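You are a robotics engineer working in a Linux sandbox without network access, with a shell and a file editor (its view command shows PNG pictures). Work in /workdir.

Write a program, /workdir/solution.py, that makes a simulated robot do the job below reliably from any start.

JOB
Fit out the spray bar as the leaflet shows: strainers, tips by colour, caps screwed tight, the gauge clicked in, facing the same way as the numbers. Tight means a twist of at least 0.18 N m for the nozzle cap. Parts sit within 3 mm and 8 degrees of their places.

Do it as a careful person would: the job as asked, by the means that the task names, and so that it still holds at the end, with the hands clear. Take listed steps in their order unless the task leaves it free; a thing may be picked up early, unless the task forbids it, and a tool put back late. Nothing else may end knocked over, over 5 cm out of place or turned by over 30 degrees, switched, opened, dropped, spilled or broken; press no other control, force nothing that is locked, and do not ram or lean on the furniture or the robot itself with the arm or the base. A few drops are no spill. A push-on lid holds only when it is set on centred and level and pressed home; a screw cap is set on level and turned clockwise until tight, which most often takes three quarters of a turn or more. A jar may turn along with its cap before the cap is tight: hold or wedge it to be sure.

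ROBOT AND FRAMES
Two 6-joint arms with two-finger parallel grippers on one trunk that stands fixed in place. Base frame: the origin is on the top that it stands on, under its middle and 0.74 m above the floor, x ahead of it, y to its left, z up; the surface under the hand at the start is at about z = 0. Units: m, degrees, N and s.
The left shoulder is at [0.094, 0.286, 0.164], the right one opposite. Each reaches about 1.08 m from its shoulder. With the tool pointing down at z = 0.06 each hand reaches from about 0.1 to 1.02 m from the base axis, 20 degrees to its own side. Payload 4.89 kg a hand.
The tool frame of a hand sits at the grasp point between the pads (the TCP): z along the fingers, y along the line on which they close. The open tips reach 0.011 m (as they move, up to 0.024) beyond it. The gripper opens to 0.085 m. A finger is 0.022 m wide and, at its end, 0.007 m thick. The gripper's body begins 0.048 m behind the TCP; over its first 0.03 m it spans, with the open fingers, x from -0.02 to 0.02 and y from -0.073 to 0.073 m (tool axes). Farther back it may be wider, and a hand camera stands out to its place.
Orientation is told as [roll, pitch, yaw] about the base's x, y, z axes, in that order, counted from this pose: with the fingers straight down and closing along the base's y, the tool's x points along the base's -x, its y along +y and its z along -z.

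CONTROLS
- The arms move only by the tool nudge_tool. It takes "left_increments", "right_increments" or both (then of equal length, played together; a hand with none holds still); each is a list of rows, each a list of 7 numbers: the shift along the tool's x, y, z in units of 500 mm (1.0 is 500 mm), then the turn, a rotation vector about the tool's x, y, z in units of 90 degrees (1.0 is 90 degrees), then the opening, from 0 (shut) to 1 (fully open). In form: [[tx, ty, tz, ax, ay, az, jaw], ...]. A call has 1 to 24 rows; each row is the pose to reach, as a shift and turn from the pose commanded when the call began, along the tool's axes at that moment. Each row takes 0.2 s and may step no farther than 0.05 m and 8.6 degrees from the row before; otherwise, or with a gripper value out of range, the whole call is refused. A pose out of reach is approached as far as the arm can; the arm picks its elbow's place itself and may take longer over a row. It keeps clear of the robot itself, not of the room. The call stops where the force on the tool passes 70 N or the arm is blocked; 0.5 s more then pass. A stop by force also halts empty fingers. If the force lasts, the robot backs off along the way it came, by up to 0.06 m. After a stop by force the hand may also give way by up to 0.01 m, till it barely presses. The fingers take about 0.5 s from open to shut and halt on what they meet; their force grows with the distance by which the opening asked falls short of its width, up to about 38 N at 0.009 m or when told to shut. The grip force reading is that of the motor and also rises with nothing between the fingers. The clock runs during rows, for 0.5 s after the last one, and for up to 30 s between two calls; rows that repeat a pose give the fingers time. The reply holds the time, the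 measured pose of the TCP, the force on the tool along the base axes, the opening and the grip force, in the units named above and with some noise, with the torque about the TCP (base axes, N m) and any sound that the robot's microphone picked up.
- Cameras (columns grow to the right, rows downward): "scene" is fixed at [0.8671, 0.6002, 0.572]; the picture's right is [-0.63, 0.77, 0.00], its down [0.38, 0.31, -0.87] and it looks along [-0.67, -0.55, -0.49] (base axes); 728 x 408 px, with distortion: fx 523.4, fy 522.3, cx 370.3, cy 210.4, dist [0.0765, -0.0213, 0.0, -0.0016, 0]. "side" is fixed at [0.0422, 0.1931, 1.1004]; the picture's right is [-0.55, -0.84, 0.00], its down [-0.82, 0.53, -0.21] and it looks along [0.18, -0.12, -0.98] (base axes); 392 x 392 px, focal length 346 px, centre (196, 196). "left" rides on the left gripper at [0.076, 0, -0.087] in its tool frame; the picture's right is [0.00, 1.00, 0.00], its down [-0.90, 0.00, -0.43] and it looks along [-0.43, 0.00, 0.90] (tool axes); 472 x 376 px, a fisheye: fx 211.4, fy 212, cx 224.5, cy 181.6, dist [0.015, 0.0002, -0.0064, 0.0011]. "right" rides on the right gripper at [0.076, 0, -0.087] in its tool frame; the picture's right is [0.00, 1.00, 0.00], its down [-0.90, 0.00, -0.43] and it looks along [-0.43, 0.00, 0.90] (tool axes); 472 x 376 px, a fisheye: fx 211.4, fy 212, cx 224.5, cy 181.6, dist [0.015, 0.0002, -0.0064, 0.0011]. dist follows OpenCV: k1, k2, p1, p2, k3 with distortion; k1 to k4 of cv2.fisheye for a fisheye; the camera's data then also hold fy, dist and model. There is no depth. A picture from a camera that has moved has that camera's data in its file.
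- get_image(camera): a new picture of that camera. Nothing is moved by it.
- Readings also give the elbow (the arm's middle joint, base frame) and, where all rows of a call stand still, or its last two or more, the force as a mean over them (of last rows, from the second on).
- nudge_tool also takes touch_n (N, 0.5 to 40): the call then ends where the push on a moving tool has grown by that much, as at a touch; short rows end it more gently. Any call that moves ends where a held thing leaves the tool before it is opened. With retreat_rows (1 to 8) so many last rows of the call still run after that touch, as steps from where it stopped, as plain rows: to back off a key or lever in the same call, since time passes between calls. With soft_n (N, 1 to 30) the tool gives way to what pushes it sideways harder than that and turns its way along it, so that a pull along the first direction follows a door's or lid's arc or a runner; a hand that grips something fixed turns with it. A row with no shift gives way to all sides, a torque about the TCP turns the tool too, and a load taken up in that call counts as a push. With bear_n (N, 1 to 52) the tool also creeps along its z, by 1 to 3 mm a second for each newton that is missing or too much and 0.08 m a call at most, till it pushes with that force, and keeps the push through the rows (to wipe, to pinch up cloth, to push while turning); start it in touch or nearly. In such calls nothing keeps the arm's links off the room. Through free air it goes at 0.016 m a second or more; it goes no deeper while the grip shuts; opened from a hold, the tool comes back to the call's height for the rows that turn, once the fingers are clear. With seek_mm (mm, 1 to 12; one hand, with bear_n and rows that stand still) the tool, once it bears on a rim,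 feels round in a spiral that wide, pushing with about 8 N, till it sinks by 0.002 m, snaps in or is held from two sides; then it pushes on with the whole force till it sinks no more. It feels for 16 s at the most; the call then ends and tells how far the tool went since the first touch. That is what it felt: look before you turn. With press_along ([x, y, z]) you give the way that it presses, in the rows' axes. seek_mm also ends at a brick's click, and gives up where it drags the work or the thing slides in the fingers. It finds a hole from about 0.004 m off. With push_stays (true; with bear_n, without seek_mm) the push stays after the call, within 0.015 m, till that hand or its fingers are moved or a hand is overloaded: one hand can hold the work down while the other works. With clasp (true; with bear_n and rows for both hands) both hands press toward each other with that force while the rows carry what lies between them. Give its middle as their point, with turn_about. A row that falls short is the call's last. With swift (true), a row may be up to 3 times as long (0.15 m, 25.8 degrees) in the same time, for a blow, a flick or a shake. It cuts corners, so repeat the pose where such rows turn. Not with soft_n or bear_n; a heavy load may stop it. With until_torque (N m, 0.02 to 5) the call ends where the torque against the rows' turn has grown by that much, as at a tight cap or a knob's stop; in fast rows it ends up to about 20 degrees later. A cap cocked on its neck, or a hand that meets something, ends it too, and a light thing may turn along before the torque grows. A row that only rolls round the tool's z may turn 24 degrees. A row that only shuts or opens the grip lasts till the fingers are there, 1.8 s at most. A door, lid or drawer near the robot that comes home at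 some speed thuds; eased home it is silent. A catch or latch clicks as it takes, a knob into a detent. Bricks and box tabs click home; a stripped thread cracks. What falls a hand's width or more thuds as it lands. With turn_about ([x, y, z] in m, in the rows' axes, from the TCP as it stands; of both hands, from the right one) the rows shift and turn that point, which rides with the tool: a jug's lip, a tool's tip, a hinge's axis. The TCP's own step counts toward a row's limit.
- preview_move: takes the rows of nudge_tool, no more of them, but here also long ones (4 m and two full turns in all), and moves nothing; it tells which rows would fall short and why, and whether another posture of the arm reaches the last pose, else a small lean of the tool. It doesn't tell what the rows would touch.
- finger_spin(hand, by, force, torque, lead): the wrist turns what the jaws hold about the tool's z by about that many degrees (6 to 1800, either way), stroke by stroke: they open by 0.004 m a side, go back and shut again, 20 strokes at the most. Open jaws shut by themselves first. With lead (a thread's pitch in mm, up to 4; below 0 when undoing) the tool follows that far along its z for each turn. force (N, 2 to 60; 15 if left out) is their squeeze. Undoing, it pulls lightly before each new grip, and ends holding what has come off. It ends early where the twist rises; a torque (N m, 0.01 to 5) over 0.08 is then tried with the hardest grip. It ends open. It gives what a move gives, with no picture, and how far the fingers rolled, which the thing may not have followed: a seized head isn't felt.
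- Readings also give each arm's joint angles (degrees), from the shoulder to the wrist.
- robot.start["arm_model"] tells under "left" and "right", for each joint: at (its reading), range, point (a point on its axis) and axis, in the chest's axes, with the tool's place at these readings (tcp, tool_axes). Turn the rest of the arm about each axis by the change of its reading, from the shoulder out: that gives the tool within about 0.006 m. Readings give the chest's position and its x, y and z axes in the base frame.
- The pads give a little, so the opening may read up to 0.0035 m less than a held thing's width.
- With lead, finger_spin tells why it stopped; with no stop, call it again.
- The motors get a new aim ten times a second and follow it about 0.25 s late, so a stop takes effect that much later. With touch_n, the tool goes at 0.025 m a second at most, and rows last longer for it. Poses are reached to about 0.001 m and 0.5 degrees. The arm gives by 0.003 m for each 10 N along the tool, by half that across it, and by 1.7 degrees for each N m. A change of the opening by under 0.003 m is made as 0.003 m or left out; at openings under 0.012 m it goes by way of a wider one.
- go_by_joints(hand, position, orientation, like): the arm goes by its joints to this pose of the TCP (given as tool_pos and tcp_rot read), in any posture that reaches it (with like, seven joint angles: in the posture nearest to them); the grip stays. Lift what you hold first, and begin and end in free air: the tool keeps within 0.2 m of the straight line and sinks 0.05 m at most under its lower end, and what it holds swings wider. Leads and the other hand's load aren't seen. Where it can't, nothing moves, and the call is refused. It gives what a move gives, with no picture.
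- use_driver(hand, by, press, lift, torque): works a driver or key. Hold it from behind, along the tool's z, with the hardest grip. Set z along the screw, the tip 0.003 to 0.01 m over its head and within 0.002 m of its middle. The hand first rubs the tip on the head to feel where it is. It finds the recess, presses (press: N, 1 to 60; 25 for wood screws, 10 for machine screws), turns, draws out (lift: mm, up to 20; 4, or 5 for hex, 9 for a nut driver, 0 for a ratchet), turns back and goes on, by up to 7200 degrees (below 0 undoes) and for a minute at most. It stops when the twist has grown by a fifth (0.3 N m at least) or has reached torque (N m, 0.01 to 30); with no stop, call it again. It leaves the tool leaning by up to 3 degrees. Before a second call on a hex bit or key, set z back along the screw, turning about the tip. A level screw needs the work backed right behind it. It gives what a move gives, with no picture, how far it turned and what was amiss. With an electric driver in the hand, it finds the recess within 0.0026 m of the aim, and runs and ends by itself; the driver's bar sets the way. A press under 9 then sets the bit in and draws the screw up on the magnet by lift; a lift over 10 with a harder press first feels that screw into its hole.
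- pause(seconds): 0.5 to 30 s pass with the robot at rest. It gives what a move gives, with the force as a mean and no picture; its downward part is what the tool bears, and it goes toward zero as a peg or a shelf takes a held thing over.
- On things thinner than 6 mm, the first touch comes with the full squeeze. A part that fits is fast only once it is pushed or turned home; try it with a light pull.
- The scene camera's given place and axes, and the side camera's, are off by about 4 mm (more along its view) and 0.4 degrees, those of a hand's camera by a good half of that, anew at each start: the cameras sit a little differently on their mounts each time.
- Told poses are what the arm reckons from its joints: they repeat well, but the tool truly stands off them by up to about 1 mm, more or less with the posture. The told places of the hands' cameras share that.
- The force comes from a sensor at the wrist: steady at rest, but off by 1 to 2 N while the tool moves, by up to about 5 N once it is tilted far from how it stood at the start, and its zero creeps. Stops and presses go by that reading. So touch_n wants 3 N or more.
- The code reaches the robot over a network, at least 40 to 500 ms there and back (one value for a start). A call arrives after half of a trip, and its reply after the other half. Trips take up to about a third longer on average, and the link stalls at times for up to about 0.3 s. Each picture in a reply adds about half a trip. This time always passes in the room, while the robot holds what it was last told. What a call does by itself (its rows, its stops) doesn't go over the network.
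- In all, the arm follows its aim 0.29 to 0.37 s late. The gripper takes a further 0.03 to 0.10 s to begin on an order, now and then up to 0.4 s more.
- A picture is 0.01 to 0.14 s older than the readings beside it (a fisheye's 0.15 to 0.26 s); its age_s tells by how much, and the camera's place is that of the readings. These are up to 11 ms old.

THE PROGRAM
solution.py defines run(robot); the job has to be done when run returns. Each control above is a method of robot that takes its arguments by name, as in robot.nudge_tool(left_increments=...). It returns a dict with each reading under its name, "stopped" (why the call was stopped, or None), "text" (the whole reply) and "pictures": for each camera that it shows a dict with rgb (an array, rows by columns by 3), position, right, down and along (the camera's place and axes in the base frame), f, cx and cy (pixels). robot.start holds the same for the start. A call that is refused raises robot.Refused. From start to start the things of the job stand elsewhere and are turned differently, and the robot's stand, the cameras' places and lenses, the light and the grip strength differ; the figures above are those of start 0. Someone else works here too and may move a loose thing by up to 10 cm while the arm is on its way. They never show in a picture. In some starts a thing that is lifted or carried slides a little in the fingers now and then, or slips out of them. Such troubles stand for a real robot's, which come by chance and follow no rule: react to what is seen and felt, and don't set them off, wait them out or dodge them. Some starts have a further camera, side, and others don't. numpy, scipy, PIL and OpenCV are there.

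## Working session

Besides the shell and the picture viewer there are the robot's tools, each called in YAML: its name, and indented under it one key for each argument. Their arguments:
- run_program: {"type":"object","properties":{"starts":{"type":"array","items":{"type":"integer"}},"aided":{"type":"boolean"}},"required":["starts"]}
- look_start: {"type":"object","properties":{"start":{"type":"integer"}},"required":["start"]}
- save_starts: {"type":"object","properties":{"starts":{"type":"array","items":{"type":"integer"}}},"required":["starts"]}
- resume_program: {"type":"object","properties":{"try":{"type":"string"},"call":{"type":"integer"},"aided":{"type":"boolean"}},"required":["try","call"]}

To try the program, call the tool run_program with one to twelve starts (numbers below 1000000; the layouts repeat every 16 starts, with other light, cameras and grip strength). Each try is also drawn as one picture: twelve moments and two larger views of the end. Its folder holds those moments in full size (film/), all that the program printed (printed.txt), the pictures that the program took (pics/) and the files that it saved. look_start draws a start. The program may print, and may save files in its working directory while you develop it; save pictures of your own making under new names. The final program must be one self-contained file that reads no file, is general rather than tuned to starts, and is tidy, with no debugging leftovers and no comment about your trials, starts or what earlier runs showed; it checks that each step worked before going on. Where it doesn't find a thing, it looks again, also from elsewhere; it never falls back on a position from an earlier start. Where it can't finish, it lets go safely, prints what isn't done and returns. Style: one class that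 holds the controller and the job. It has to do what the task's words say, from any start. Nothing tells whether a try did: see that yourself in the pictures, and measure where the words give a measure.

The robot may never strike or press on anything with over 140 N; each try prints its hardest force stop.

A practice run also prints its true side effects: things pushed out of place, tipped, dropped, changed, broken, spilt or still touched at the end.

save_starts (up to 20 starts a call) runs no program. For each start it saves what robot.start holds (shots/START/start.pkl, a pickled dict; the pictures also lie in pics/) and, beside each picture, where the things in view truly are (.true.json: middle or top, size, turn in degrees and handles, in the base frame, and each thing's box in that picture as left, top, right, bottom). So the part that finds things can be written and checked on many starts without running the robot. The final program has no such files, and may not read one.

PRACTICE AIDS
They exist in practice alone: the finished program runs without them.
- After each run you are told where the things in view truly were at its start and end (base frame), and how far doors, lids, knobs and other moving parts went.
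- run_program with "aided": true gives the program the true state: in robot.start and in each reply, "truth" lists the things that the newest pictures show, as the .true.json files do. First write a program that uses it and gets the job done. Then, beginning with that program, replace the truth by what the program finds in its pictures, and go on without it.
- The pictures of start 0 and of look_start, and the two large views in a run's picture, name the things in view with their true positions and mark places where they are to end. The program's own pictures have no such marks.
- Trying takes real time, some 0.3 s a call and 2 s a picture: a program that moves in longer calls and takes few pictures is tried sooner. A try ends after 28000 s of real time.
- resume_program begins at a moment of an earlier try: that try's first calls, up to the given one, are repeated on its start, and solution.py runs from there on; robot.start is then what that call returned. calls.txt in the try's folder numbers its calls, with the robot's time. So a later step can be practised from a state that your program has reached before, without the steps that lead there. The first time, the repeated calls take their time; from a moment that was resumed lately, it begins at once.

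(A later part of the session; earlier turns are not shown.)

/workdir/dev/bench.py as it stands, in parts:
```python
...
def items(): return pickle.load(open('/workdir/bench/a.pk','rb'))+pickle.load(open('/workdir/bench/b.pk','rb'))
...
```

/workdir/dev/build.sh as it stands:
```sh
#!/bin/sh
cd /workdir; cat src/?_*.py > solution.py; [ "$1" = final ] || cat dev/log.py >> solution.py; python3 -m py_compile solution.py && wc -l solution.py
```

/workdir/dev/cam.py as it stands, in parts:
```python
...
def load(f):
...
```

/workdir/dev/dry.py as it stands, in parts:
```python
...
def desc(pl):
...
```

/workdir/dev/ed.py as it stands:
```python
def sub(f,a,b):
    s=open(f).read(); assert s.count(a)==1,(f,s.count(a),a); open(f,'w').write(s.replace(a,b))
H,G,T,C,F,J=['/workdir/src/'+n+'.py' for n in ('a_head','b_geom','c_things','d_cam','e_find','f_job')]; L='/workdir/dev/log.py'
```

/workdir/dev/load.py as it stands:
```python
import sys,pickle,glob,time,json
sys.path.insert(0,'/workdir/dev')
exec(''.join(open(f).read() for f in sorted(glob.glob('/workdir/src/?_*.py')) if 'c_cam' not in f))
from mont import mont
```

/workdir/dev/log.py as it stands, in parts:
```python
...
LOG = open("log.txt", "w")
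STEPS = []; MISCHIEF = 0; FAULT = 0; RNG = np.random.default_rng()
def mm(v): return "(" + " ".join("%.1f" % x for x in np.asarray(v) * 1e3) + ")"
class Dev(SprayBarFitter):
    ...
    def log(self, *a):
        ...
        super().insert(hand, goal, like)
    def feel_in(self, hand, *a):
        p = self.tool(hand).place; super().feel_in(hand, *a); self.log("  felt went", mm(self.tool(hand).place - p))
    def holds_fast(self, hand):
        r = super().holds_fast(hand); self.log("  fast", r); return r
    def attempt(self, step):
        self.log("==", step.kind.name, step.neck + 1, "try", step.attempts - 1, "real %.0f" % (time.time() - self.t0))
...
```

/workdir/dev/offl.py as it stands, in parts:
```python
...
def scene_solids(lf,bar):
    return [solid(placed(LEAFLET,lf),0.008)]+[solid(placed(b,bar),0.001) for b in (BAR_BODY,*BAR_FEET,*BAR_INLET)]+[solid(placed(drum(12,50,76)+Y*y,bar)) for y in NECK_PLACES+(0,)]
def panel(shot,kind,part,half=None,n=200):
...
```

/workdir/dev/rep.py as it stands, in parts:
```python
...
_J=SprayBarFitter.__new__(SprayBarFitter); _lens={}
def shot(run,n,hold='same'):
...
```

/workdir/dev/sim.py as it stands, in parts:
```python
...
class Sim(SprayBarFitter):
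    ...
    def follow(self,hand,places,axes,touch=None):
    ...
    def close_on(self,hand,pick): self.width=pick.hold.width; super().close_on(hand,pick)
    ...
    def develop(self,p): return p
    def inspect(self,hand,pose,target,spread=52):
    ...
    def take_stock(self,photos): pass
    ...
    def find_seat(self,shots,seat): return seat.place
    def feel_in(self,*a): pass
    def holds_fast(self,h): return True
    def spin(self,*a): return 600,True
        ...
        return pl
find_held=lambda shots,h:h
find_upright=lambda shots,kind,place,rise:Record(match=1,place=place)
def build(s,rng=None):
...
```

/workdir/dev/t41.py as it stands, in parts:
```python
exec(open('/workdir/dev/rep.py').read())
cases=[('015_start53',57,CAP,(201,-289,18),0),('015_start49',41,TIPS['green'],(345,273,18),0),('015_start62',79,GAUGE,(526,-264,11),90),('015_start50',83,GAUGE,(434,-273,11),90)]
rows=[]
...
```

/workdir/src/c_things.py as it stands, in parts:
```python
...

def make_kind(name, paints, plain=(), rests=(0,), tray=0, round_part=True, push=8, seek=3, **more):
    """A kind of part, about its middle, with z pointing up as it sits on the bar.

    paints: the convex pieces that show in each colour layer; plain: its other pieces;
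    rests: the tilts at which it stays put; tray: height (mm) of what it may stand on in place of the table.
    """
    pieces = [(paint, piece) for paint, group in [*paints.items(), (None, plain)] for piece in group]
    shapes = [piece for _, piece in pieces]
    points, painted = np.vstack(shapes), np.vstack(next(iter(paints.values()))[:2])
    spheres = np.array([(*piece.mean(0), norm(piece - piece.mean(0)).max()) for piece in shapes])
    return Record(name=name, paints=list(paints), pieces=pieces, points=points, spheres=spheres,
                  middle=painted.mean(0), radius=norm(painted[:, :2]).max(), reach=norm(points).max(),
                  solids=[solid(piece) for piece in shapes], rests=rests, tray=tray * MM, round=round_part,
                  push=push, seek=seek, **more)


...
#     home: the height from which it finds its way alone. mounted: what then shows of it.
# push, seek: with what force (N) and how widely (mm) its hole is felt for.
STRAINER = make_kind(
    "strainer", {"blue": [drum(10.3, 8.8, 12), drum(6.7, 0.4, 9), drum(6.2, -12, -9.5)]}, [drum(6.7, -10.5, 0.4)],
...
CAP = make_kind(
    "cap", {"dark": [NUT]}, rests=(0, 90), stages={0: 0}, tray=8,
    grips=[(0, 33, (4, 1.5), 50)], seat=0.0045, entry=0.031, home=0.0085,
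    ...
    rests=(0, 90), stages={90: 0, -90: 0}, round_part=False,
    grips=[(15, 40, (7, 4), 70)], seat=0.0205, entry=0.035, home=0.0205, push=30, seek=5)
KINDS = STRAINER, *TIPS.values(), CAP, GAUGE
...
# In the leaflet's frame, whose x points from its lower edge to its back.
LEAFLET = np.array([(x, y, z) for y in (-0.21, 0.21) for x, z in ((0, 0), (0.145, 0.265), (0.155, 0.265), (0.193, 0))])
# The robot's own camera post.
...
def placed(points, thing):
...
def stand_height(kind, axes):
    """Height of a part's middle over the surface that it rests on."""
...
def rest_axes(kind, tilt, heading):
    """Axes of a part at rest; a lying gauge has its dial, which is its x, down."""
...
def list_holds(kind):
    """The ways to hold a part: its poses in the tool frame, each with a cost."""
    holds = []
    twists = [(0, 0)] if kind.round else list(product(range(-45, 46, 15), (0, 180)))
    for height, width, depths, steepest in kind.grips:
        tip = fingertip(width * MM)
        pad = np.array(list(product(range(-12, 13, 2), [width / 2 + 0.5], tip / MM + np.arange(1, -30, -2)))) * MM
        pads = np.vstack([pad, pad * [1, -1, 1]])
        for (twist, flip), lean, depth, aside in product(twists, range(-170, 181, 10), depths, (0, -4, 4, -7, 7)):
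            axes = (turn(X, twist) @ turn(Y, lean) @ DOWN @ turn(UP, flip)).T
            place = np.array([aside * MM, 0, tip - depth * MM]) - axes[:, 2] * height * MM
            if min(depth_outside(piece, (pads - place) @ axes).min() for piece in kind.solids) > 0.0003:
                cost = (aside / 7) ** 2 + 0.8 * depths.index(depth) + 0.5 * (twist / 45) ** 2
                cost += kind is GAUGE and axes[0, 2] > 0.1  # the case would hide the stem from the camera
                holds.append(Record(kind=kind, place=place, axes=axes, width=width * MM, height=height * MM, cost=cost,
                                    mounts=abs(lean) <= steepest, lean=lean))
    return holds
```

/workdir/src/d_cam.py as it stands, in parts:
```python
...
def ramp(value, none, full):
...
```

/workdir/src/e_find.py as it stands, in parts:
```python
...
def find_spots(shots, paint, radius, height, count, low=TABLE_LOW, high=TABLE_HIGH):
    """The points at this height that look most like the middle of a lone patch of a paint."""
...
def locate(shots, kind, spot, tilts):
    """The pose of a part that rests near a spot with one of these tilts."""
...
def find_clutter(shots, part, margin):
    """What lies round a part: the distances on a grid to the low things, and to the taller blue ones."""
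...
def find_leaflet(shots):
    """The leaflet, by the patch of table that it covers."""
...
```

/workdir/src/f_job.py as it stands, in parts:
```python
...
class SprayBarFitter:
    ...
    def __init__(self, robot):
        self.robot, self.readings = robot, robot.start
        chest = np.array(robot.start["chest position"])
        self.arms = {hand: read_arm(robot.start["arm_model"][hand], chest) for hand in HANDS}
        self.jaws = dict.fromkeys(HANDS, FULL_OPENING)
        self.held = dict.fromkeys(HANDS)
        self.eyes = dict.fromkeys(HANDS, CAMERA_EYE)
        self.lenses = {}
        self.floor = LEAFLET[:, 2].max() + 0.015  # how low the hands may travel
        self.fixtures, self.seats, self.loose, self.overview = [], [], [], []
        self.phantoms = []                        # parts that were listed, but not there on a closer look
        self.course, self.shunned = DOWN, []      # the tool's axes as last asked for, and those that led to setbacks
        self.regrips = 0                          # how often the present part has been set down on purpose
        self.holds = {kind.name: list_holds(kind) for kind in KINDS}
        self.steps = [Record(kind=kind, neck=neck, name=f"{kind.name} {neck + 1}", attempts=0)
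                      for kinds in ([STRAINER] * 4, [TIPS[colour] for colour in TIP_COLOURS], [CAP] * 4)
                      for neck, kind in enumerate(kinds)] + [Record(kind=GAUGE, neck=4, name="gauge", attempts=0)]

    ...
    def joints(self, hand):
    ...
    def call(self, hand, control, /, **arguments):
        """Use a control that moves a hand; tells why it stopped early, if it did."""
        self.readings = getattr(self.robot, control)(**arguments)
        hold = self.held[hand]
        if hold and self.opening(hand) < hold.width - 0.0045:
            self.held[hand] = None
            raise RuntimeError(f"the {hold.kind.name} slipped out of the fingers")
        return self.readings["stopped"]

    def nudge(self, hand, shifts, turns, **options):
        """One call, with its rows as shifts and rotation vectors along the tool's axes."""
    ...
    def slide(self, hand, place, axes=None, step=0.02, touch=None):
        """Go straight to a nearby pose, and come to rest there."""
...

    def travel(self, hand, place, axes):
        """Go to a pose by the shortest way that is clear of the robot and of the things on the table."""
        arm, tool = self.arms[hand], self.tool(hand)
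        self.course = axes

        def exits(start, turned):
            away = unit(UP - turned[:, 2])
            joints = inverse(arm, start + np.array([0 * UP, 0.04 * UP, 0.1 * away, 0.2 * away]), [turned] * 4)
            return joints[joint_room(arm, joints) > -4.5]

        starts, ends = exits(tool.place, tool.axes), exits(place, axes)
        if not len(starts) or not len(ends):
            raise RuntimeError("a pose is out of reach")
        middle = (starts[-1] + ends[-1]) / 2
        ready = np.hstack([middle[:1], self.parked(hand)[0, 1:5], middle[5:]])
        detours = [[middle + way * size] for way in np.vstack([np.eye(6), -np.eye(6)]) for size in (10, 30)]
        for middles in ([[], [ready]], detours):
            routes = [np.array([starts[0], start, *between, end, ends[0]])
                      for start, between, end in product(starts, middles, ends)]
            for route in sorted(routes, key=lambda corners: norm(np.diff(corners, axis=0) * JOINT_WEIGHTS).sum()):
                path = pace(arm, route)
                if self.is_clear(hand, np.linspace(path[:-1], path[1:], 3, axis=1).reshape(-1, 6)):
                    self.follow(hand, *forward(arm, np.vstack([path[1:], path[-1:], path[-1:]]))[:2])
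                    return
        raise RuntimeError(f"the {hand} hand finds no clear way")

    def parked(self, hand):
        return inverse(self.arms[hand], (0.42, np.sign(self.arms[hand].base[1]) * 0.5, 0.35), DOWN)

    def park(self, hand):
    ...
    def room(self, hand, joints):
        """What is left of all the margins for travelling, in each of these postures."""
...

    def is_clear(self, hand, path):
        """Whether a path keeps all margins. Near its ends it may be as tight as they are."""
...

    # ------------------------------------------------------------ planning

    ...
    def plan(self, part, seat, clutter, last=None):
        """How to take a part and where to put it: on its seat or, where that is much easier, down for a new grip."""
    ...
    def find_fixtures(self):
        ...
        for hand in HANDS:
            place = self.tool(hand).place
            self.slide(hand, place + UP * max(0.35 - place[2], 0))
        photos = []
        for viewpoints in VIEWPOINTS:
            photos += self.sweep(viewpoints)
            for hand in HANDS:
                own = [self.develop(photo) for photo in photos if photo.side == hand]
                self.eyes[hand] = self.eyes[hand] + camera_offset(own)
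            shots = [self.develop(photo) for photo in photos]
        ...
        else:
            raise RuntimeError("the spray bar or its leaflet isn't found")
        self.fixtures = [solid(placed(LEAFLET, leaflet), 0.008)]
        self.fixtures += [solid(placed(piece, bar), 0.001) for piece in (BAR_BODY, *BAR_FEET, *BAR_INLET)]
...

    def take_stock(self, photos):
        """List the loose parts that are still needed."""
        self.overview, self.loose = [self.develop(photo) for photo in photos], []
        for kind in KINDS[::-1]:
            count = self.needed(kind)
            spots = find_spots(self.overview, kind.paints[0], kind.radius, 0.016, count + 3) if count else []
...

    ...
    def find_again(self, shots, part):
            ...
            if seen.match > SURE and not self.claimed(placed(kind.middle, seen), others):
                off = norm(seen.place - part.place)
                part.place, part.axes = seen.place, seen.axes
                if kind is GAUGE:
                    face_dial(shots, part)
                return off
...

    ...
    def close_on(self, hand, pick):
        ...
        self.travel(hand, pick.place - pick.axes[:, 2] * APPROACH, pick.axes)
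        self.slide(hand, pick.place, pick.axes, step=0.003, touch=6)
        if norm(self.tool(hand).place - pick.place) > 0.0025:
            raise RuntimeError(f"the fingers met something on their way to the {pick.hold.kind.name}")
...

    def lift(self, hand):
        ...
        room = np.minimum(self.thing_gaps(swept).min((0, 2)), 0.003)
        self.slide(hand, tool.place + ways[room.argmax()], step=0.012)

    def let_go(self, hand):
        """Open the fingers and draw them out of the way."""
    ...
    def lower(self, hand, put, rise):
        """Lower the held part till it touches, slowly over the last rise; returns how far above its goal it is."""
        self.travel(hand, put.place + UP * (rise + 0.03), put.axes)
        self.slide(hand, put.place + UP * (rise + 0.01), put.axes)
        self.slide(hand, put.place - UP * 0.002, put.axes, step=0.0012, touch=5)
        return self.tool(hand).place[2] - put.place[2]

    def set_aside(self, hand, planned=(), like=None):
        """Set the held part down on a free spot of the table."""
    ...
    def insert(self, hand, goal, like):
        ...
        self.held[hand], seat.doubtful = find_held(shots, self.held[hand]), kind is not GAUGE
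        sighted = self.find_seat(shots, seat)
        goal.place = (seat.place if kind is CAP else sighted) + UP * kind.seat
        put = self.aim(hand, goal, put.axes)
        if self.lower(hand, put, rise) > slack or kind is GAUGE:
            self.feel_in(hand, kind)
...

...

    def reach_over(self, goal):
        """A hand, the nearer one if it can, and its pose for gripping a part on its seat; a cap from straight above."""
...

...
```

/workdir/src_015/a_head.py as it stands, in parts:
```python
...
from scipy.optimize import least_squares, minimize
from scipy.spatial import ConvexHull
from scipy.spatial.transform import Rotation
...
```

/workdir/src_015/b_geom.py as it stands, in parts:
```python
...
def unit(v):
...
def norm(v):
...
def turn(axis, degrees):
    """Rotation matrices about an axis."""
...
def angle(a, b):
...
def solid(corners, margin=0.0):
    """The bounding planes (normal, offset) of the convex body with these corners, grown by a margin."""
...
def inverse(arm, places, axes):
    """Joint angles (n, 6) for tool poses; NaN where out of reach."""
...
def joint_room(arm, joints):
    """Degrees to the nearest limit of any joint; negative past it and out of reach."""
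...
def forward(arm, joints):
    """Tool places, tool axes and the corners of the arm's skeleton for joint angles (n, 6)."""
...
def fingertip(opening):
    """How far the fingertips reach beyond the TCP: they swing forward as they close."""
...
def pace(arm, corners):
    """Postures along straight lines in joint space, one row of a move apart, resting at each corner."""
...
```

```bash
cd /workdir && grep -B9 -A9 "SETBACK" runs/015_start54/log.txt | cut -c1-230; python - <<'E'
import glob,re,numpy as np
R={}
for f in glob.glob('/workdir/runs/01[345]_*/log.txt'):
    k=None
    for l in open(f):
        m=re.search(r'== (\w+( tip)?)',l)
        if m: k=m[1]
        m=re.search(r'held d .* m([\d.]+) tilt',l)
        if m: R.setdefault(k,[]).append((float(m[1]),f[14:25],l[-70:].strip()))
for k,v in R.items():
    v.sort(); print(k,len(v),[x[0] for x in v[:12]])
    if k not in('cap','gauge'):
        for x in v[:2]: print('    ',x)
U={}
for f in glob.glob('/workdir/runs/015_*/log.txt'):
    for l in open(f):
        m=re.search(r'upright (mounted \w+) .* m([\d.]+) d',l)
        if m: U.setdefault(m[1],[]).append(float(m[2]))
for k,v in U.items(): print(k,len(v),sorted(v)[:14])
E
```

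```text
  630 c223   spun 720 (376.0, True) (299.8 84.8 94.0)
  633 c224 == cap 2 try 0 real 944
  633 c224   plan right c3.2(1.5 0.6 1.1) lean30 w33 tilt 30>30 
  641 c228   inspect p59-60 [[-10, 80, -58], [-10, -99, -59]] base 52
  641 c228   locate cap (126.3 -229.2 10.2) t84 h-4 m0.82 TRUE-est (2.7 -0.8 7.8) t0 y-27
  641 c228   locate cap (126.4 -228.8 12.7) t6 h151 m0.83 TRUE-est (2.6 -1.2 5.3) t0 y-27
  641 c228   plan right c9.4(6.6 1.0 1.8) lean40 w33 tilt 40>40 
  646 c230     > stopped in row 15 (right hand): TOUCH on  F [-0.9, 0.7, 2.6] op 0.0432
  650 c230   closed op 43.2 off (1.0 1.7 2.1)
  650 c230 !! SETBACK the fingers met something on their way to the cap.
  652 c231 == cap 2 try 1 real 968
  652 c231   plan right c7.0(4.7 0.6 1.8) lean-30 w33 tilt 33>30 
  664 c236   inspect p61-62 [[-34, 103, -80], [-20, -79, -59]] base 52
  664 c236   locate cap (129.2 -229.5 17.3) t0 h0 m0.96 TRUE-est (0.8 -1.5 0.7) t0 y-26
  664 c236   plan right c3.7(2.1 0.6 1.1) lean-30 w33 tilt 30>30 
  674 c239   closed op 34.0 off (-0.2 0.7 -1.0)
  682 c244   inspect p63-64 [[-20, -40, -59], [-19, 40, -58]] base 23
  682 c244   held d (-0.1 0.0 -0.1) turn [0.  0.1 0. ] m0.95 tilt 0.2 TRUE-old(tool) (-1.6 0.1 -0.6) t0 y0
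  682 c244   upright mounted tip (299.2 20.2 83.6) m0.89 d (-1.0 0.6 -0.2) TRUE-est (-0.2 -1.2 0.4) t0 y5
strainer 145 [0.38, 0.74, 0.8, 0.83, 0.84, 0.85, 0.86, 0.86, 0.86, 0.86, 0.87, 0.87]
     (0.38, '015_start48', 'rn [ 0. -0.  0.] m0.38 tilt 0.5 TRUE-old(tool) (0.4 0.4 -35.2) t9 y29')
     (0.74, '014_start43', 'n [0.  0.2 0. ] m0.74 tilt 0.3 TRUE-old(tool) (-0.4 -0.1 0.0) t1 y-30')
red tip 71 [0.65, 0.81, 0.83, 0.83, 0.85, 0.86, 0.89, 0.89, 0.89, 0.89, 0.89, 0.89]
     (0.65, '014_start43', '[ 0.  -0.6  0. ] m0.65 tilt 0.6 TRUE-old(tool) (-0.3 1.1 0.7) t3 y-14')
     (0.81, '014_start36', '-14.7   0. ] m0.81 tilt 14.8 TRUE-old(tool) (-0.6 0.3 -0.2) t0 y114')
yellow tip 37 [0.73, 0.78, 0.78, 0.79, 0.81, 0.85, 0.86, 0.87, 0.87, 0.87, 0.87, 0.88]
     (0.73, '014_start43', '0.  -5.6  0. ] m0.73 tilt 5.3 TRUE-old(tool) (-0.4 -0.3 -0.5) t0 y145')
     (0.78, '013_start31', '[ 0.  -4.3  0. ] m0.78 tilt 4.0 TRUE-old(tool) (-1.3 0.0 2.5) t0 y153')
green tip 31 [0.74, 0.8, 0.81, 0.82, 0.85, 0.91, 0.92, 0.92, 0.92, 0.93, 0.93, 0.94]
     (0.74, '014_start36', 'n [0.  0.6 0. ] m0.74 tilt 0.6 TRUE-old(tool) (-1.2 0.6 -0.7) t3 y154')
     (0.8, '013_start27', '[ 0.  -0.3  0. ] m0.80 tilt 0.2 TRUE-old(tool) (-0.7 0.1 0.6) t2 y-79')
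cap 186 [0.86, 0.86, 0.86, 0.86, 0.86, 0.86, 0.86, 0.86, 0.86, 0.87, 0.87, 0.87]
gauge 16 [0.0, 0.0, 0.0, 0.0, 0.0, 0.0, 0.46, 0.75, 0.79, 0.94, 0.94, 0.95]
mounted strainer 93 [0.0, 0.0, 0.93, 0.94, 0.94, 0.94, 0.94, 0.94, 0.94, 0.94, 0.94, 0.94, 0.94, 0.94]
mounted tip 88 [0.82, 0.84, 0.84, 0.87, 0.87, 0.89, 0.89, 0.89, 0.89, 0.89, 0.9, 0.9, 0.9, 0.9]
mounted cap 44 [0.83, 0.89, 0.9, 0.91, 0.91, 0.92, 0.92, 0.92, 0.92, 0.92, 0.92, 0.93, 0.94, 0.94]
```

```bash
cd /workdir && python - <<'E'
exec(open('dev/ed.py').read())
sub(T,"LEAFLET = np.array([(x, y, z) for y in (-0.21, 0.21) for x, z in ((0, 0), (0.145, 0.265), (0.155, 0.265), (0.193, 0))])",
 "LEAFLET = np.array([(x, y, z) for y in (-214, 214) for x, z in ((-4, 0), (141, 265), (155, 265), (190, 0))]) * MM")
sub(J,"solid(placed(LEAFLET, leaflet), 0.008)","solid(placed(LEAFLET, leaflet), 0.003)")
sub(H,"from scipy.spatial import ConvexHull","from scipy.sparse.csgraph import dijkstra\nfrom scipy.spatial import ConvexHull")
s=open(J).read()
a=s.index("    def travel(self"); b=s.index("    def parked(self")
s=s[:a]+'''    def waypoints(self, hand, ends):
        """Postures that a way may lead by: over and round its two ends, and round its middle."""
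        arm, near = self.arms[hand], []
        for place, axes in zip(*forward(arm, ends)[:2]):
            ways = unit(UP + np.array([-axes[:, 2], UP, X, -X, Y, -Y]))
            places = place + np.vstack([0.04 * ways[:2], 0.1 * ways, 0.2 * ways])
            near.append(inverse(arm, places, [axes] * len(places)))
        middle = ends.mean(0)
        folded = np.hstack([middle[:1], self.parked(hand)[0, 1:5], middle[5:]])
        aside = [centre + size * np.eye(6) for centre in (middle, folded) for size in (-30, -10, 10, 30)]
        return np.vstack([*near, folded, *aside])

    def route(self, hand, ends):
        """The corners of the shortest way between two postures that keeps all margins; near the ends it
        may be as tight as they are."""
        tightness = np.minimum(self.room(hand, ends), 0)

        def clear(joints):
            least = tightness * ramp(norm((joints[:, None] - ends) * JOINT_WEIGHTS), 25, 10)
            return self.room(hand, joints) > least.min(1) - 0.002

        @cache
        def passable(a, b):
            path = pace(self.arms[hand], stops[[a, b]])
            if not clear(np.linspace(path[:-1], path[1:], 3).reshape(-1, 6)).all():
                lengths[a, b] = lengths[b, a] = np.inf
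            return np.isfinite(lengths[a, b])

        stops = self.waypoints(hand, ends)
        stops = np.vstack([ends, stops[clear(stops)]])
        lengths = norm((stops - stops[:, None]) * JOINT_WEIGHTS) + 2
        while (onward := dijkstra(lengths, indices=1, return_predecessors=True)[1])[0] >= 0:
            way = [0]
            while way[-1] != 1:
                way.append(onward[way[-1]])
            if all(passable(*leg) for leg in sorted(map(sorted, zip(way, way[1:])))):
                return stops[way]
        raise RuntimeError(f"the {hand} hand finds no clear way")

    def travel(self, hand, place, axes):
        """Go to a pose by a way that is clear of the robot and of the things on the table."""
        arm, tool = self.arms[hand], self.tool(hand)
        ends, self.course = inverse(arm, [tool.place, place], [tool.axes, axes]), axes
        if np.isnan(ends).any() or joint_room(arm, ends[1]) < -4.5:
            raise RuntimeError("a pose is out of reach")
        path = pace(arm, self.route(hand, ends))
        self.follow(hand, *forward(arm, np.vstack([path[1:], path[-1:], path[-1:]]))[:2])

'''+s[b:]
a=s.index("    def is_clear(self"); b=s.index("    # ------------------------------------------------------------ planning")
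s=s[:a]+s[b:]
open(J,'w').write(s)
sub(J,'''        self.eyes = dict.fromkeys''','''        self.engaged = dict.fromkeys(HANDS, False)  # whether the fingers may stand round something
        self.eyes = dict.fromkeys''')
sub(J,'''        self.slide(hand, pick.place, pick.axes, step=0.003, touch=6)
''','''        self.engaged[hand] = True
        self.slide(hand, pick.place, pick.axes, step=0.003, touch=6)
''')
sub(J,'''        self.slide(hand, tool.place + ways[room.argmax()], step=0.012)
''','''        self.engaged[hand] = False
        self.slide(hand, tool.place + ways[room.argmax()], step=0.012)
''')
sub(J,'''        self.held[hand] = None
        if not self.jaws[hand]:''','''        self.held[hand], self.engaged[hand] = None, False
        if not self.jaws[hand]:''')
sub(J,'''        self.slide(hand, put.place + UP * (rise + 0.01), put.axes)
''','''        self.engaged[hand] = True
        self.slide(hand, put.place + UP * (rise + 0.01), put.axes)
''')
sub(J,'''            place = self.tool(hand).place
            low = place[2] < 0.15
            stuck = low and self.held[hand] and self.slide(hand, place + UP * APPROACH, step=0.002, touch=8)
            if self.held[hand] and not stuck:
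                self.set_aside(hand)
            elif low:
                self.let_go(hand)
''','''            if self.engaged[hand] and self.held[hand]:
                self.engaged[hand] = self.slide(hand, self.tool(hand).place + UP * APPROACH, step=0.002, touch=8)
            if self.engaged[hand]:
                self.let_go(hand)
            elif self.held[hand]:
                self.set_aside(hand)
''')
sub(J,'''        sighted = self.find_seat(shots, seat)
''','''        if self.held[hand].match < 0.55 and kind is not GAUGE:
            raise RuntimeError(f"the {kind.name} has shifted in the fingers")
        sighted = self.find_seat(shots, seat)
''')
s=open(J).read()
a=s.index("        if self.lower(hand, put, rise) > slack or"); b=s.index("    def reach_over(self")
s=s[:a]+'''        short = self.lower(hand, put, rise)
        if not (self.click_in(hand, put) if kind is GAUGE else short < slack or self.feel_in(hand, put) < slack):
            raise RuntimeError(f"the {kind.name} doesn't go in")
        self.let_go(hand)

    def bear_down(self, hand, rows, force, **options):
        still = np.zeros((rows, 3))
        self.nudge(hand, still, still, bear_n=force, press_along=(-self.tool(hand).axes[2]).tolist(), **options)

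    def feel_in(self, hand, put):
        """Feel round for the hole under the held part; returns how far above its goal it then is."""
        self.bear_down(hand, 2, 8, seek_mm=3)
        return self.tool(hand).place[2] - put.place[2]

    def click_in(self, hand, put):
        """Push the gauge home; tells whether it was heard to click, or else is down and withstands a light pull."""
        for force in (30, 40):
            self.bear_down(hand, 12, force, soft_n=3)
            if "snap" in self.readings["text"]:
                return True
        place = self.tool(hand).place
        return place[2] < put.place[2] and self.slide(hand, place + UP * 0.012, step=0.001, touch=8)

'''+s[b:]
open(J,'w').write(s)
sub(T,"round_part=True, push=8, seek=3, **more)","round_part=True, **more)")
sub(T,"round=round_part,\n                  push=push, seek=seek, **more)","round=round_part, **more)")
sub(T,"# push, seek: with what force (N) and how widely (mm) its hole is felt for.\n","")
sub(T,", home=0.0205, push=30, seek=5)",", home=0.0205)")
sub(L,'''    def feel_in(self, hand, *a):
        p = self.tool(hand).place; super().feel_in(hand, *a); self.log("  felt went", mm(self.tool(hand).place - p))
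    def holds_fast(self, hand):
        r = super().holds_fast(hand); self.log("  fast", r); return r
''','''    def bear_down(self, hand, *a, **k):
        p = self.tool(hand).place; super().bear_down(hand, *a, **k); self.log("  felt went", mm(self.tool(hand).place - p))
    def click_in(self, hand, put):
        r = super().click_in(hand, put); self.log("  fast", r, mm(self.tool(hand).place - put.place)); return r
    def route(self, hand, ends):
        t = time.process_time()
        try: r = super().route(hand, ends); return r
        finally:
            if time.process_time() - t > 1.5: self.log("  slow route %.1f" % (time.process_time() - t), ends.round())
''')
E
sed -i 's/solid(placed(LEAFLET,lf),0.008)/solid(placed(LEAFLET,lf),0.003)/' dev/offl.py dev/dry.py
sed -i 's/    def feel_in(self,\*a): pass/    def feel_in(self,*a): return 0/; s/    def holds_fast(self,h): return True/    def click_in(self,*a): return True/; s/^find_held=lambda shots,h:h/find_held=lambda shots,h:Record(**{**vars(h),"match":1})/' dev/sim.py
dev/build.sh; export OMP_NUM_THREADS=1; (python dev/sim.py 0 1 2 3 4 5 6 7 > /tmp/s1 2>&1 & python dev/sim.py 8 9 10 11 12 13 14 15 > /tmp/s2 2>&1; wait); cat /tmp/s1 /tmp/s2
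```

```text
1526 solution.py
== 0 rows 1949 t 27
     yellow tip 2 [321 422   9] l c9.9(3.9,0.6,0.3) lean-50 w21 tilt58>9 STAGE [0.41 0.13 0.01] t41
     base 31 at [ 259. -403.   17.]
== 1 rows 1771 t 24
     base 39 at [ 488. -341.   11.]
     gauge [ 488 -341   11] r c6.9(2.0,3.2,1.6) lean-40 w40 tilt50>57
== 2 rows 1835 t 26
     strainer 4 [200  66   9] l c8.5(3.9,2.8,1.8) lean50 w21 tilt30>50
     green tip 3 [275  95  12] r c10.1(8.0,0.3,1.8) lean-20 w13 tilt20>20
== 3 rows 1946 t 26
== 4 rows 1955 t 27
     strainer 1 [175 293   9] l c13.0(3.8,0.6,1.8) lean-110 w21 tilt33>30 STAGE [ 0.41 -0.07  0.01] t80
     base 37 at [405. -70.   9.]
     base 39 at [ 474. -406.   11.]
     gauge [ 474 -406   11] r c6.9(1.8,3.5,1.6) lean-40 w40 tilt50>57
== 5 rows 1819 t 24
     base 39 at [ 557. -336.   11.]
== 6 rows 1775 t 26
     base 35 at [211. 419.  12.]
     gauge [ 335 -318   11] r c6.9(2.3,3.5,1.1) lean40 w40 tilt50>42
== 7 rows 2177 t 32
     green tip 3 [320 106   9] r c12.6(1.7,0.5,0.3) lean-90 w21 tilt23>18 STAGE [ 0.19 -0.13  0.01] t108
     green tip 3 [ 185 -135    9] r c12.7(0.9,2.5,0.3) lean-90 w21 tilt18>49 STAGE [ 0.41 -0.16  0.01] t41
     red tip 4 [417 207   9] r c8.8(0.0,2.4,1.0) lean100 w21 tilt8>59 STAGE [ 0.41 -0.16  0.01] t41
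     gauge [ 539 -324   11] r c8.7(0.7,0.1,2.6) lean-80 w40 tilt10>10 STAGE [ 0.41 -0.16  0.01] t90
     base 31 at [ 405. -165.   11.]
== 8 rows 1819 t 25
     base 34 at [185. -35.  11.]
== 9 rows 1883 t 23
== 10 rows 1855 t 22
== 11 rows 2116 t 31
     red tip 1 [410 232   9] l c11.8(0.9,0.6,0.3) lean-100 w21 tilt8>8 STAGE [ 0.19 -0.09  0.01] t108
     red tip 1 [185 -95   9] r c12.4(0.6,2.5,0.3) lean90 w21 tilt18>49 STAGE [ 0.18 -0.18  0.01] t41
     base 37 at [ 269. -384.   17.]
== 12 rows 1648 t 25
== 13 rows 1858 t 24
== 14 rows 1763 t 27
     base 29 at [ 526. -264.   11.]
== 15 rows 1768 t 23
     base 39 at [  49. -189.   10.]
```

```bash
cd /workdir && cat > dev/t47.py <<'E'
exec(open('/workdir/dev/sim.py').read().split("if __name__=='__main__':\n  for s")[0])
exec(open('/workdir/dev/rep.py').read().split("\n",1)[1])
J=build(0); find_clutter=_clutter
run='015_start48'
lf=find_leaflet([shot(run,n) for n in (1,2,3,4)]); print(lf.place,lf.match)
def shot2(n):
    s=shot(run,n); _J.fixtures=[solid(placed(LEAFLET,lf),0.003)]+_J.fixtures[1:]
    return _J.develop(Record(side=s.side,rgb=s.rgb,tool=s.tool,opening=s.opening,body=s.body,hold=None))
S=[shot2(n) for n in (39,40,41,42)]
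J.fixtures=_J.fixtures
for a,b in zip(J.seats,_J.seats): a.place=b.place; a.spheres=b.spheres
for sp in find_spots(S,'blue',STRAINER.radius,0.016,6):
    p=locate(S,STRAINER,sp,(0,)); print(sp,p.place.round(3),'%.2f'%p.match)
J.loose=[p for p in J.loose if p.kind is not STRAINER]
for tl,hd,x in ((0,0,.536),(180,0,.536),(80,90,.536),(80,0,.532),(80,180,.532),(80,45,.532)):
    ax=rest_axes(STRAINER,tl,hd); part=Record(kind=STRAINER,place=np.array([x,0.094,stand_height(STRAINER,ax)]),axes=ax); J.loose.append(part)
    try:
        pl=J.plan(part,J.seats[3],find_clutter(S,part,0.004)); print(tl,hd,desc(pl))
        J.jaws[pl.hand]=0.031; J.park(OTHER[pl.hand]); J.inspect(pl.hand,pl.pick,part.place); J.close_on(pl.hand,pl.pick); print(J.notes)
    except RuntimeError as e: print(tl,hd,e)
    J.loose.pop()
E
OMP_NUM_THREADS=1 python dev/t47.py
```

```text
[ 0.55199083 -0.00136364  0.        ] 0.7832737565040588
[0.533 0.097 0.016] [0.534 0.094 0.012] 0.85
[ 0.443 -0.347  0.016] [ 0.434 -0.337  0.012] 0.38
[ 0.41  -0.347  0.016] [ 0.416 -0.337  0.012] 0.38
[ 0.41  -0.293  0.016] [ 0.416 -0.302  0.012] 0.40
[ 0.44  -0.293  0.016] [ 0.433 -0.302  0.012] 0.40
[-0.04   0.118  0.016] [-0.041  0.119  0.012] 0.16
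0 0 l c0.5(0.2,0.0,0.3) lean0 w21 tilt0>0
[]
180 0 l c12.2(1.6,3.1,1.0) lean140 w13 tilt40>60 STAGE [0.41 0.13 0.01] t80
[]
80 90 no grip reaches the strainer
80 0 l c7.5(0.4,0.4,0.3) lean-80 w13 tilt0>0 STAGE [0.41 0.13 0.01] t80
[]
80 180 l c3.3(1.6,1.4,0.3) lean40 w21 tilt40>40
[]
80 45 l c11.1(3.2,0.4,1.0) lean-80 w13 tilt0>0 STAGE [0.41 0.13 0.01] t80
[]
```

```bash
cd /workdir && cat > dev/t48.py <<'E'
exec(open('/workdir/dev/bench.py').read())
seen={}
for r in sorted(glob.glob('/workdir/runs/01[345]_*')):
    for f in sorted(glob.glob(r+'/p*.pk')):
        d=pickle.load(open(f,'rb'))
        for t in d['truth']:
            if t['name']=='nozzle cap' and t['tilt']>20 and t['centre'][2]<0.04:
                k=(r[14:],round(t['centre'][0],2),round(t['centre'][1],2),round(t['tilt']/10)*10)
                dist=norm(np.array(t['centre'])-placed(CAMERA_EYE,d['tool']))
                seen.setdefault(k,[]).append((round(dist,2),int(f[-6:-3])))
for k,v in seen.items(): print(k,sorted(v)[:4])
E
OMP_NUM_THREADS=1 python dev/t48.py; grep -h "slipped\|left the tool" runs/01[345]_*/log.txt | grep SETBACK | cut -c1-120
```

```text
('013_start23', 0.18, -0.18, 90) [(np.float64(0.18), 147), (np.float64(0.19), 148)]
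('014_start32', 0.47, 0.6, 90) [(np.float64(0.18), 97), (np.float64(0.18), 98), (np.float64(0.19), 99), (np.float64(0.19), 101)]
('014_start32', -0.01, -0.06, 90) [(np.float64(0.19), 150), (np.float64(0.2), 111), (np.float64(0.2), 149), (np.float64(0.22), 114)]
('014_start32', 0.47, 0.6, 100) [(np.float64(0.18), 103), (np.float64(0.18), 104), (np.float64(0.19), 106), (np.float64(0.2), 105)]
  401 c203 !! SETBACK the green tip slipped out of the fingers
   53 c21 !! SETBACK the strainer slipped out of the fingers
  336 c149 !! SETBACK the yellow tip slipped out of the fingers
  233 c94 !! SETBACK the strainer slipped out of the fingers
  366 c155 !! SETBACK the green tip slipped out of the fingers.
  445 c198 !! SETBACK stopped in row 3 (right hand): the held thing left the tool; the commanded pose is now the measure
```

```bash
cd /workdir && cat > dev/t49.py <<'E'
exec(open('/workdir/dev/rep.py').read())
ims=[]
for run,ns in (('013_start23',(147,148)),('014_start32',(97,98,99,100,101,102,103,104,105,106,111,112,149,150)),('015_start53',(57,58,60,61,68,69,99,100))):
    for n in ns:
        s=shot(run,n); T=[t for t in s.truth if t['name']=='nozzle cap' and t['centre'][2]<0.04]
        t=min(T,key=lambda t:norm(np.array(t['centre'])-s.eye)); P=Record(kind=CAP,place=np.array(t['centre']),axes=np.eye(3))
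        im=panel(s,CAP,P,n=200)[:,:200]; im=(255*(im/255.)**0.6).astype(np.uint8); cv2.putText(im,'%d t%d'%(n,t['tilt']),(2,12),0,0.4,(0,255,255)); ims.append(im)
cv2.imwrite('v/a.png',np.vstack([np.hstack(ims[i:i+6]) for i in range(0,len(ims),6)]))
E
OMP_NUM_THREADS=1 python dev/t49.py
```

```text
(no output)
```

View /workdir/v/a.png

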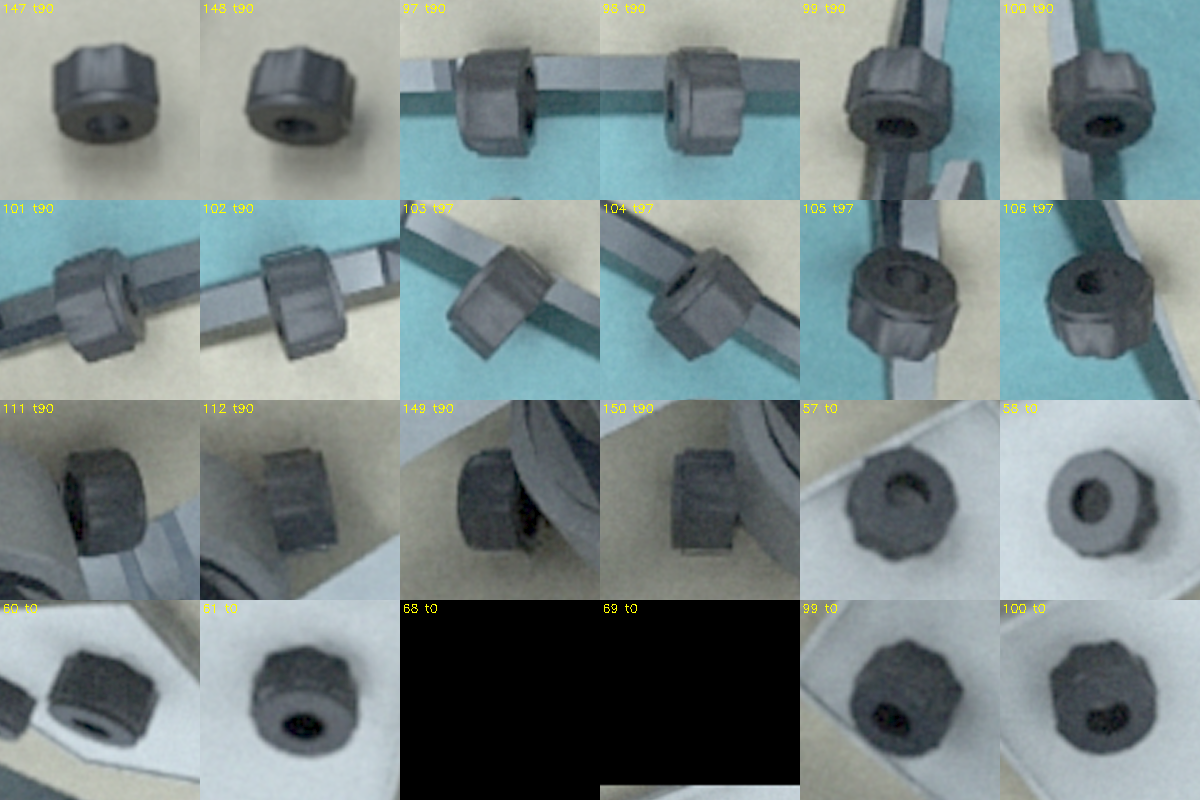

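```bash
cd /workdir && python - <<'E'
exec(open('dev/ed.py').read())
sub(T,'''                                    mounts=abs(lean) <= steepest, lean=lean))
    return holds
''','''                                    mounts=abs(lean) <= steepest, lean=lean))
    length = np.ptp(kind.points[:, 2])
    for twist, depth in product((90, -90), (5, 3.5)) if kind.round else ():  # by its ends, to get it off a wall
        holds.append(Record(kind=kind, place=UP * (fingertip(length) - depth * MM), axes=turn(X, twist), width=length,
                            height=0.0, cost=10 - depth, mounts=False, lean=90))
    return holds
''')
sub(T,'rests=(0, 90), stages={0: 0}, tray=8','rests=(0, 90), stages={0: 0, 90: 12}, tray=8')
sub(J,'''                off = norm(seen.place - part.place)
                part.place, part.axes = seen.place, seen.axes
''','''                off = norm(seen.place - part.place)
                upturned = kind is CAP and angle(seen.axes[:, 2], part.axes[:, 2]) > 120  # both its ends look alike
                part.place, part.axes = seen.place, seen.axes @ turn(X, 180 * upturned)
''')
sub(J,'''        short = self.lower(hand, put, rise)
        if not (self.click_in(hand, put) if kind is GAUGE else short < slack or self.feel_in(hand, put) < slack):
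            raise RuntimeError(f"the {kind.name} doesn't go in")
        self.let_go(hand)
''','''        short = self.lower(hand, put, rise)
        if not (self.click_in(hand, put) if kind is GAUGE else short < slack or self.feel_in(hand, put, slack)):
            raise RuntimeError(f"the {kind.name} doesn't go in")
        self.let_go(hand)
''')
sub(J,'''    def feel_in(self, hand, put):
        """Feel round for the hole under the held part; returns how far above its goal it then is."""
        self.bear_down(hand, 2, 8, seek_mm=3)
        return self.tool(hand).place[2] - put.place[2]
''','''    def feel_in(self, hand, put, slack):
        """Feel round for the hole under the held part; tells whether the part sank in."""
        self.bear_down(hand, 2, 8, seek_mm=3)
        short, hold = self.tool(hand).place[2] - put.place[2], self.held[hand]
        if hold.kind is CAP and abs(short - 0.011) < 0.004:  # it rests on the tip's flange, so it is upside down
            hold.axes = hold.axes @ turn(X, 180)
        return short < slack
''')
sub(L,'''    def take_stock(self, photos):
        super().take_stock(photos)
''','''    def take_stock(self, photos):
        super().take_stock(photos)
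        if FLIP and self.n < 6:
            p = [p for p in self.loose if p.kind is CAP][0]; p.axes = p.axes @ turn(X, 180)
''')
sub(L,"FAULT = 0;","FAULT = 0; FLIP = 0;")
E
sed -i 's/def feel_in(self,\*a): return 0/def feel_in(self,*a): return True/' dev/sim.py
cat >> dev/t47.py <<'E'
print('cap flips')
for x,y in ((0.2,-0.25),(0.42,-0.15),(0.2,0.3)):
    part=Record(kind=CAP,place=np.array([x,y,0.0095]),axes=turn(X,180)); J.regrips=0
    for k in range(4):
        pl=J.plan(part,J.seats[2],()); print('  ',desc(pl))
        if pl.goal.seat: break
        part=pl.goal; J.regrips+=1
E
OMP_NUM_THREADS=1 python dev/t47.py
```

```text
[ 0.55199083 -0.00136364  0.        ] 0.7832737565040588
[0.533 0.097 0.016] [0.534 0.094 0.012] 0.85
[ 0.443 -0.347  0.016] [ 0.434 -0.337  0.012] 0.38
[ 0.41  -0.347  0.016] [ 0.416 -0.337  0.012] 0.38
[ 0.41  -0.293  0.016] [ 0.416 -0.302  0.012] 0.40
[ 0.44  -0.293  0.016] [ 0.433 -0.302  0.012] 0.40
[-0.04   0.118  0.016] [-0.041  0.119  0.012] 0.16
0 0 l c0.5(0.2,0.0,0.3) lean0 w21 tilt0>0
[]
180 0 l c12.2(1.6,3.1,1.0) lean140 w13 tilt40>60 STAGE [0.41 0.13 0.01] t80
[]
80 90 no grip reaches the strainer
80 0 l c7.5(0.4,0.4,0.3) lean-80 w13 tilt0>0 STAGE [0.41 0.13 0.01] t80
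[]
80 180 l c3.3(1.6,1.4,0.3) lean40 w21 tilt40>40
[]
80 45 l c11.1(3.2,0.4,1.0) lean-80 w13 tilt0>0 STAGE [0.41 0.13 0.01] t80
[]
cap flips
   r c21.0(2.7,1.0,0.3) lean-130 w33 tilt50>40 STAGE [0.41 0.13 0.02] t90
   r c2.6(1.0,1.6,0.0) lean-50 w33 tilt40>50
   r c20.6(2.3,1.0,0.3) lean130 w33 tilt50>40 STAGE [0.41 0.13 0.02] t90
   l c2.6(1.6,1.0,0.0) lean-40 w33 tilt50>40
   l c20.8(2.5,1.0,0.3) lean-130 w33 tilt50>40 STAGE [0.41 0.13 0.02] t90
   r c2.6(1.0,1.6,0.0) lean-50 w33 tilt40>50
```

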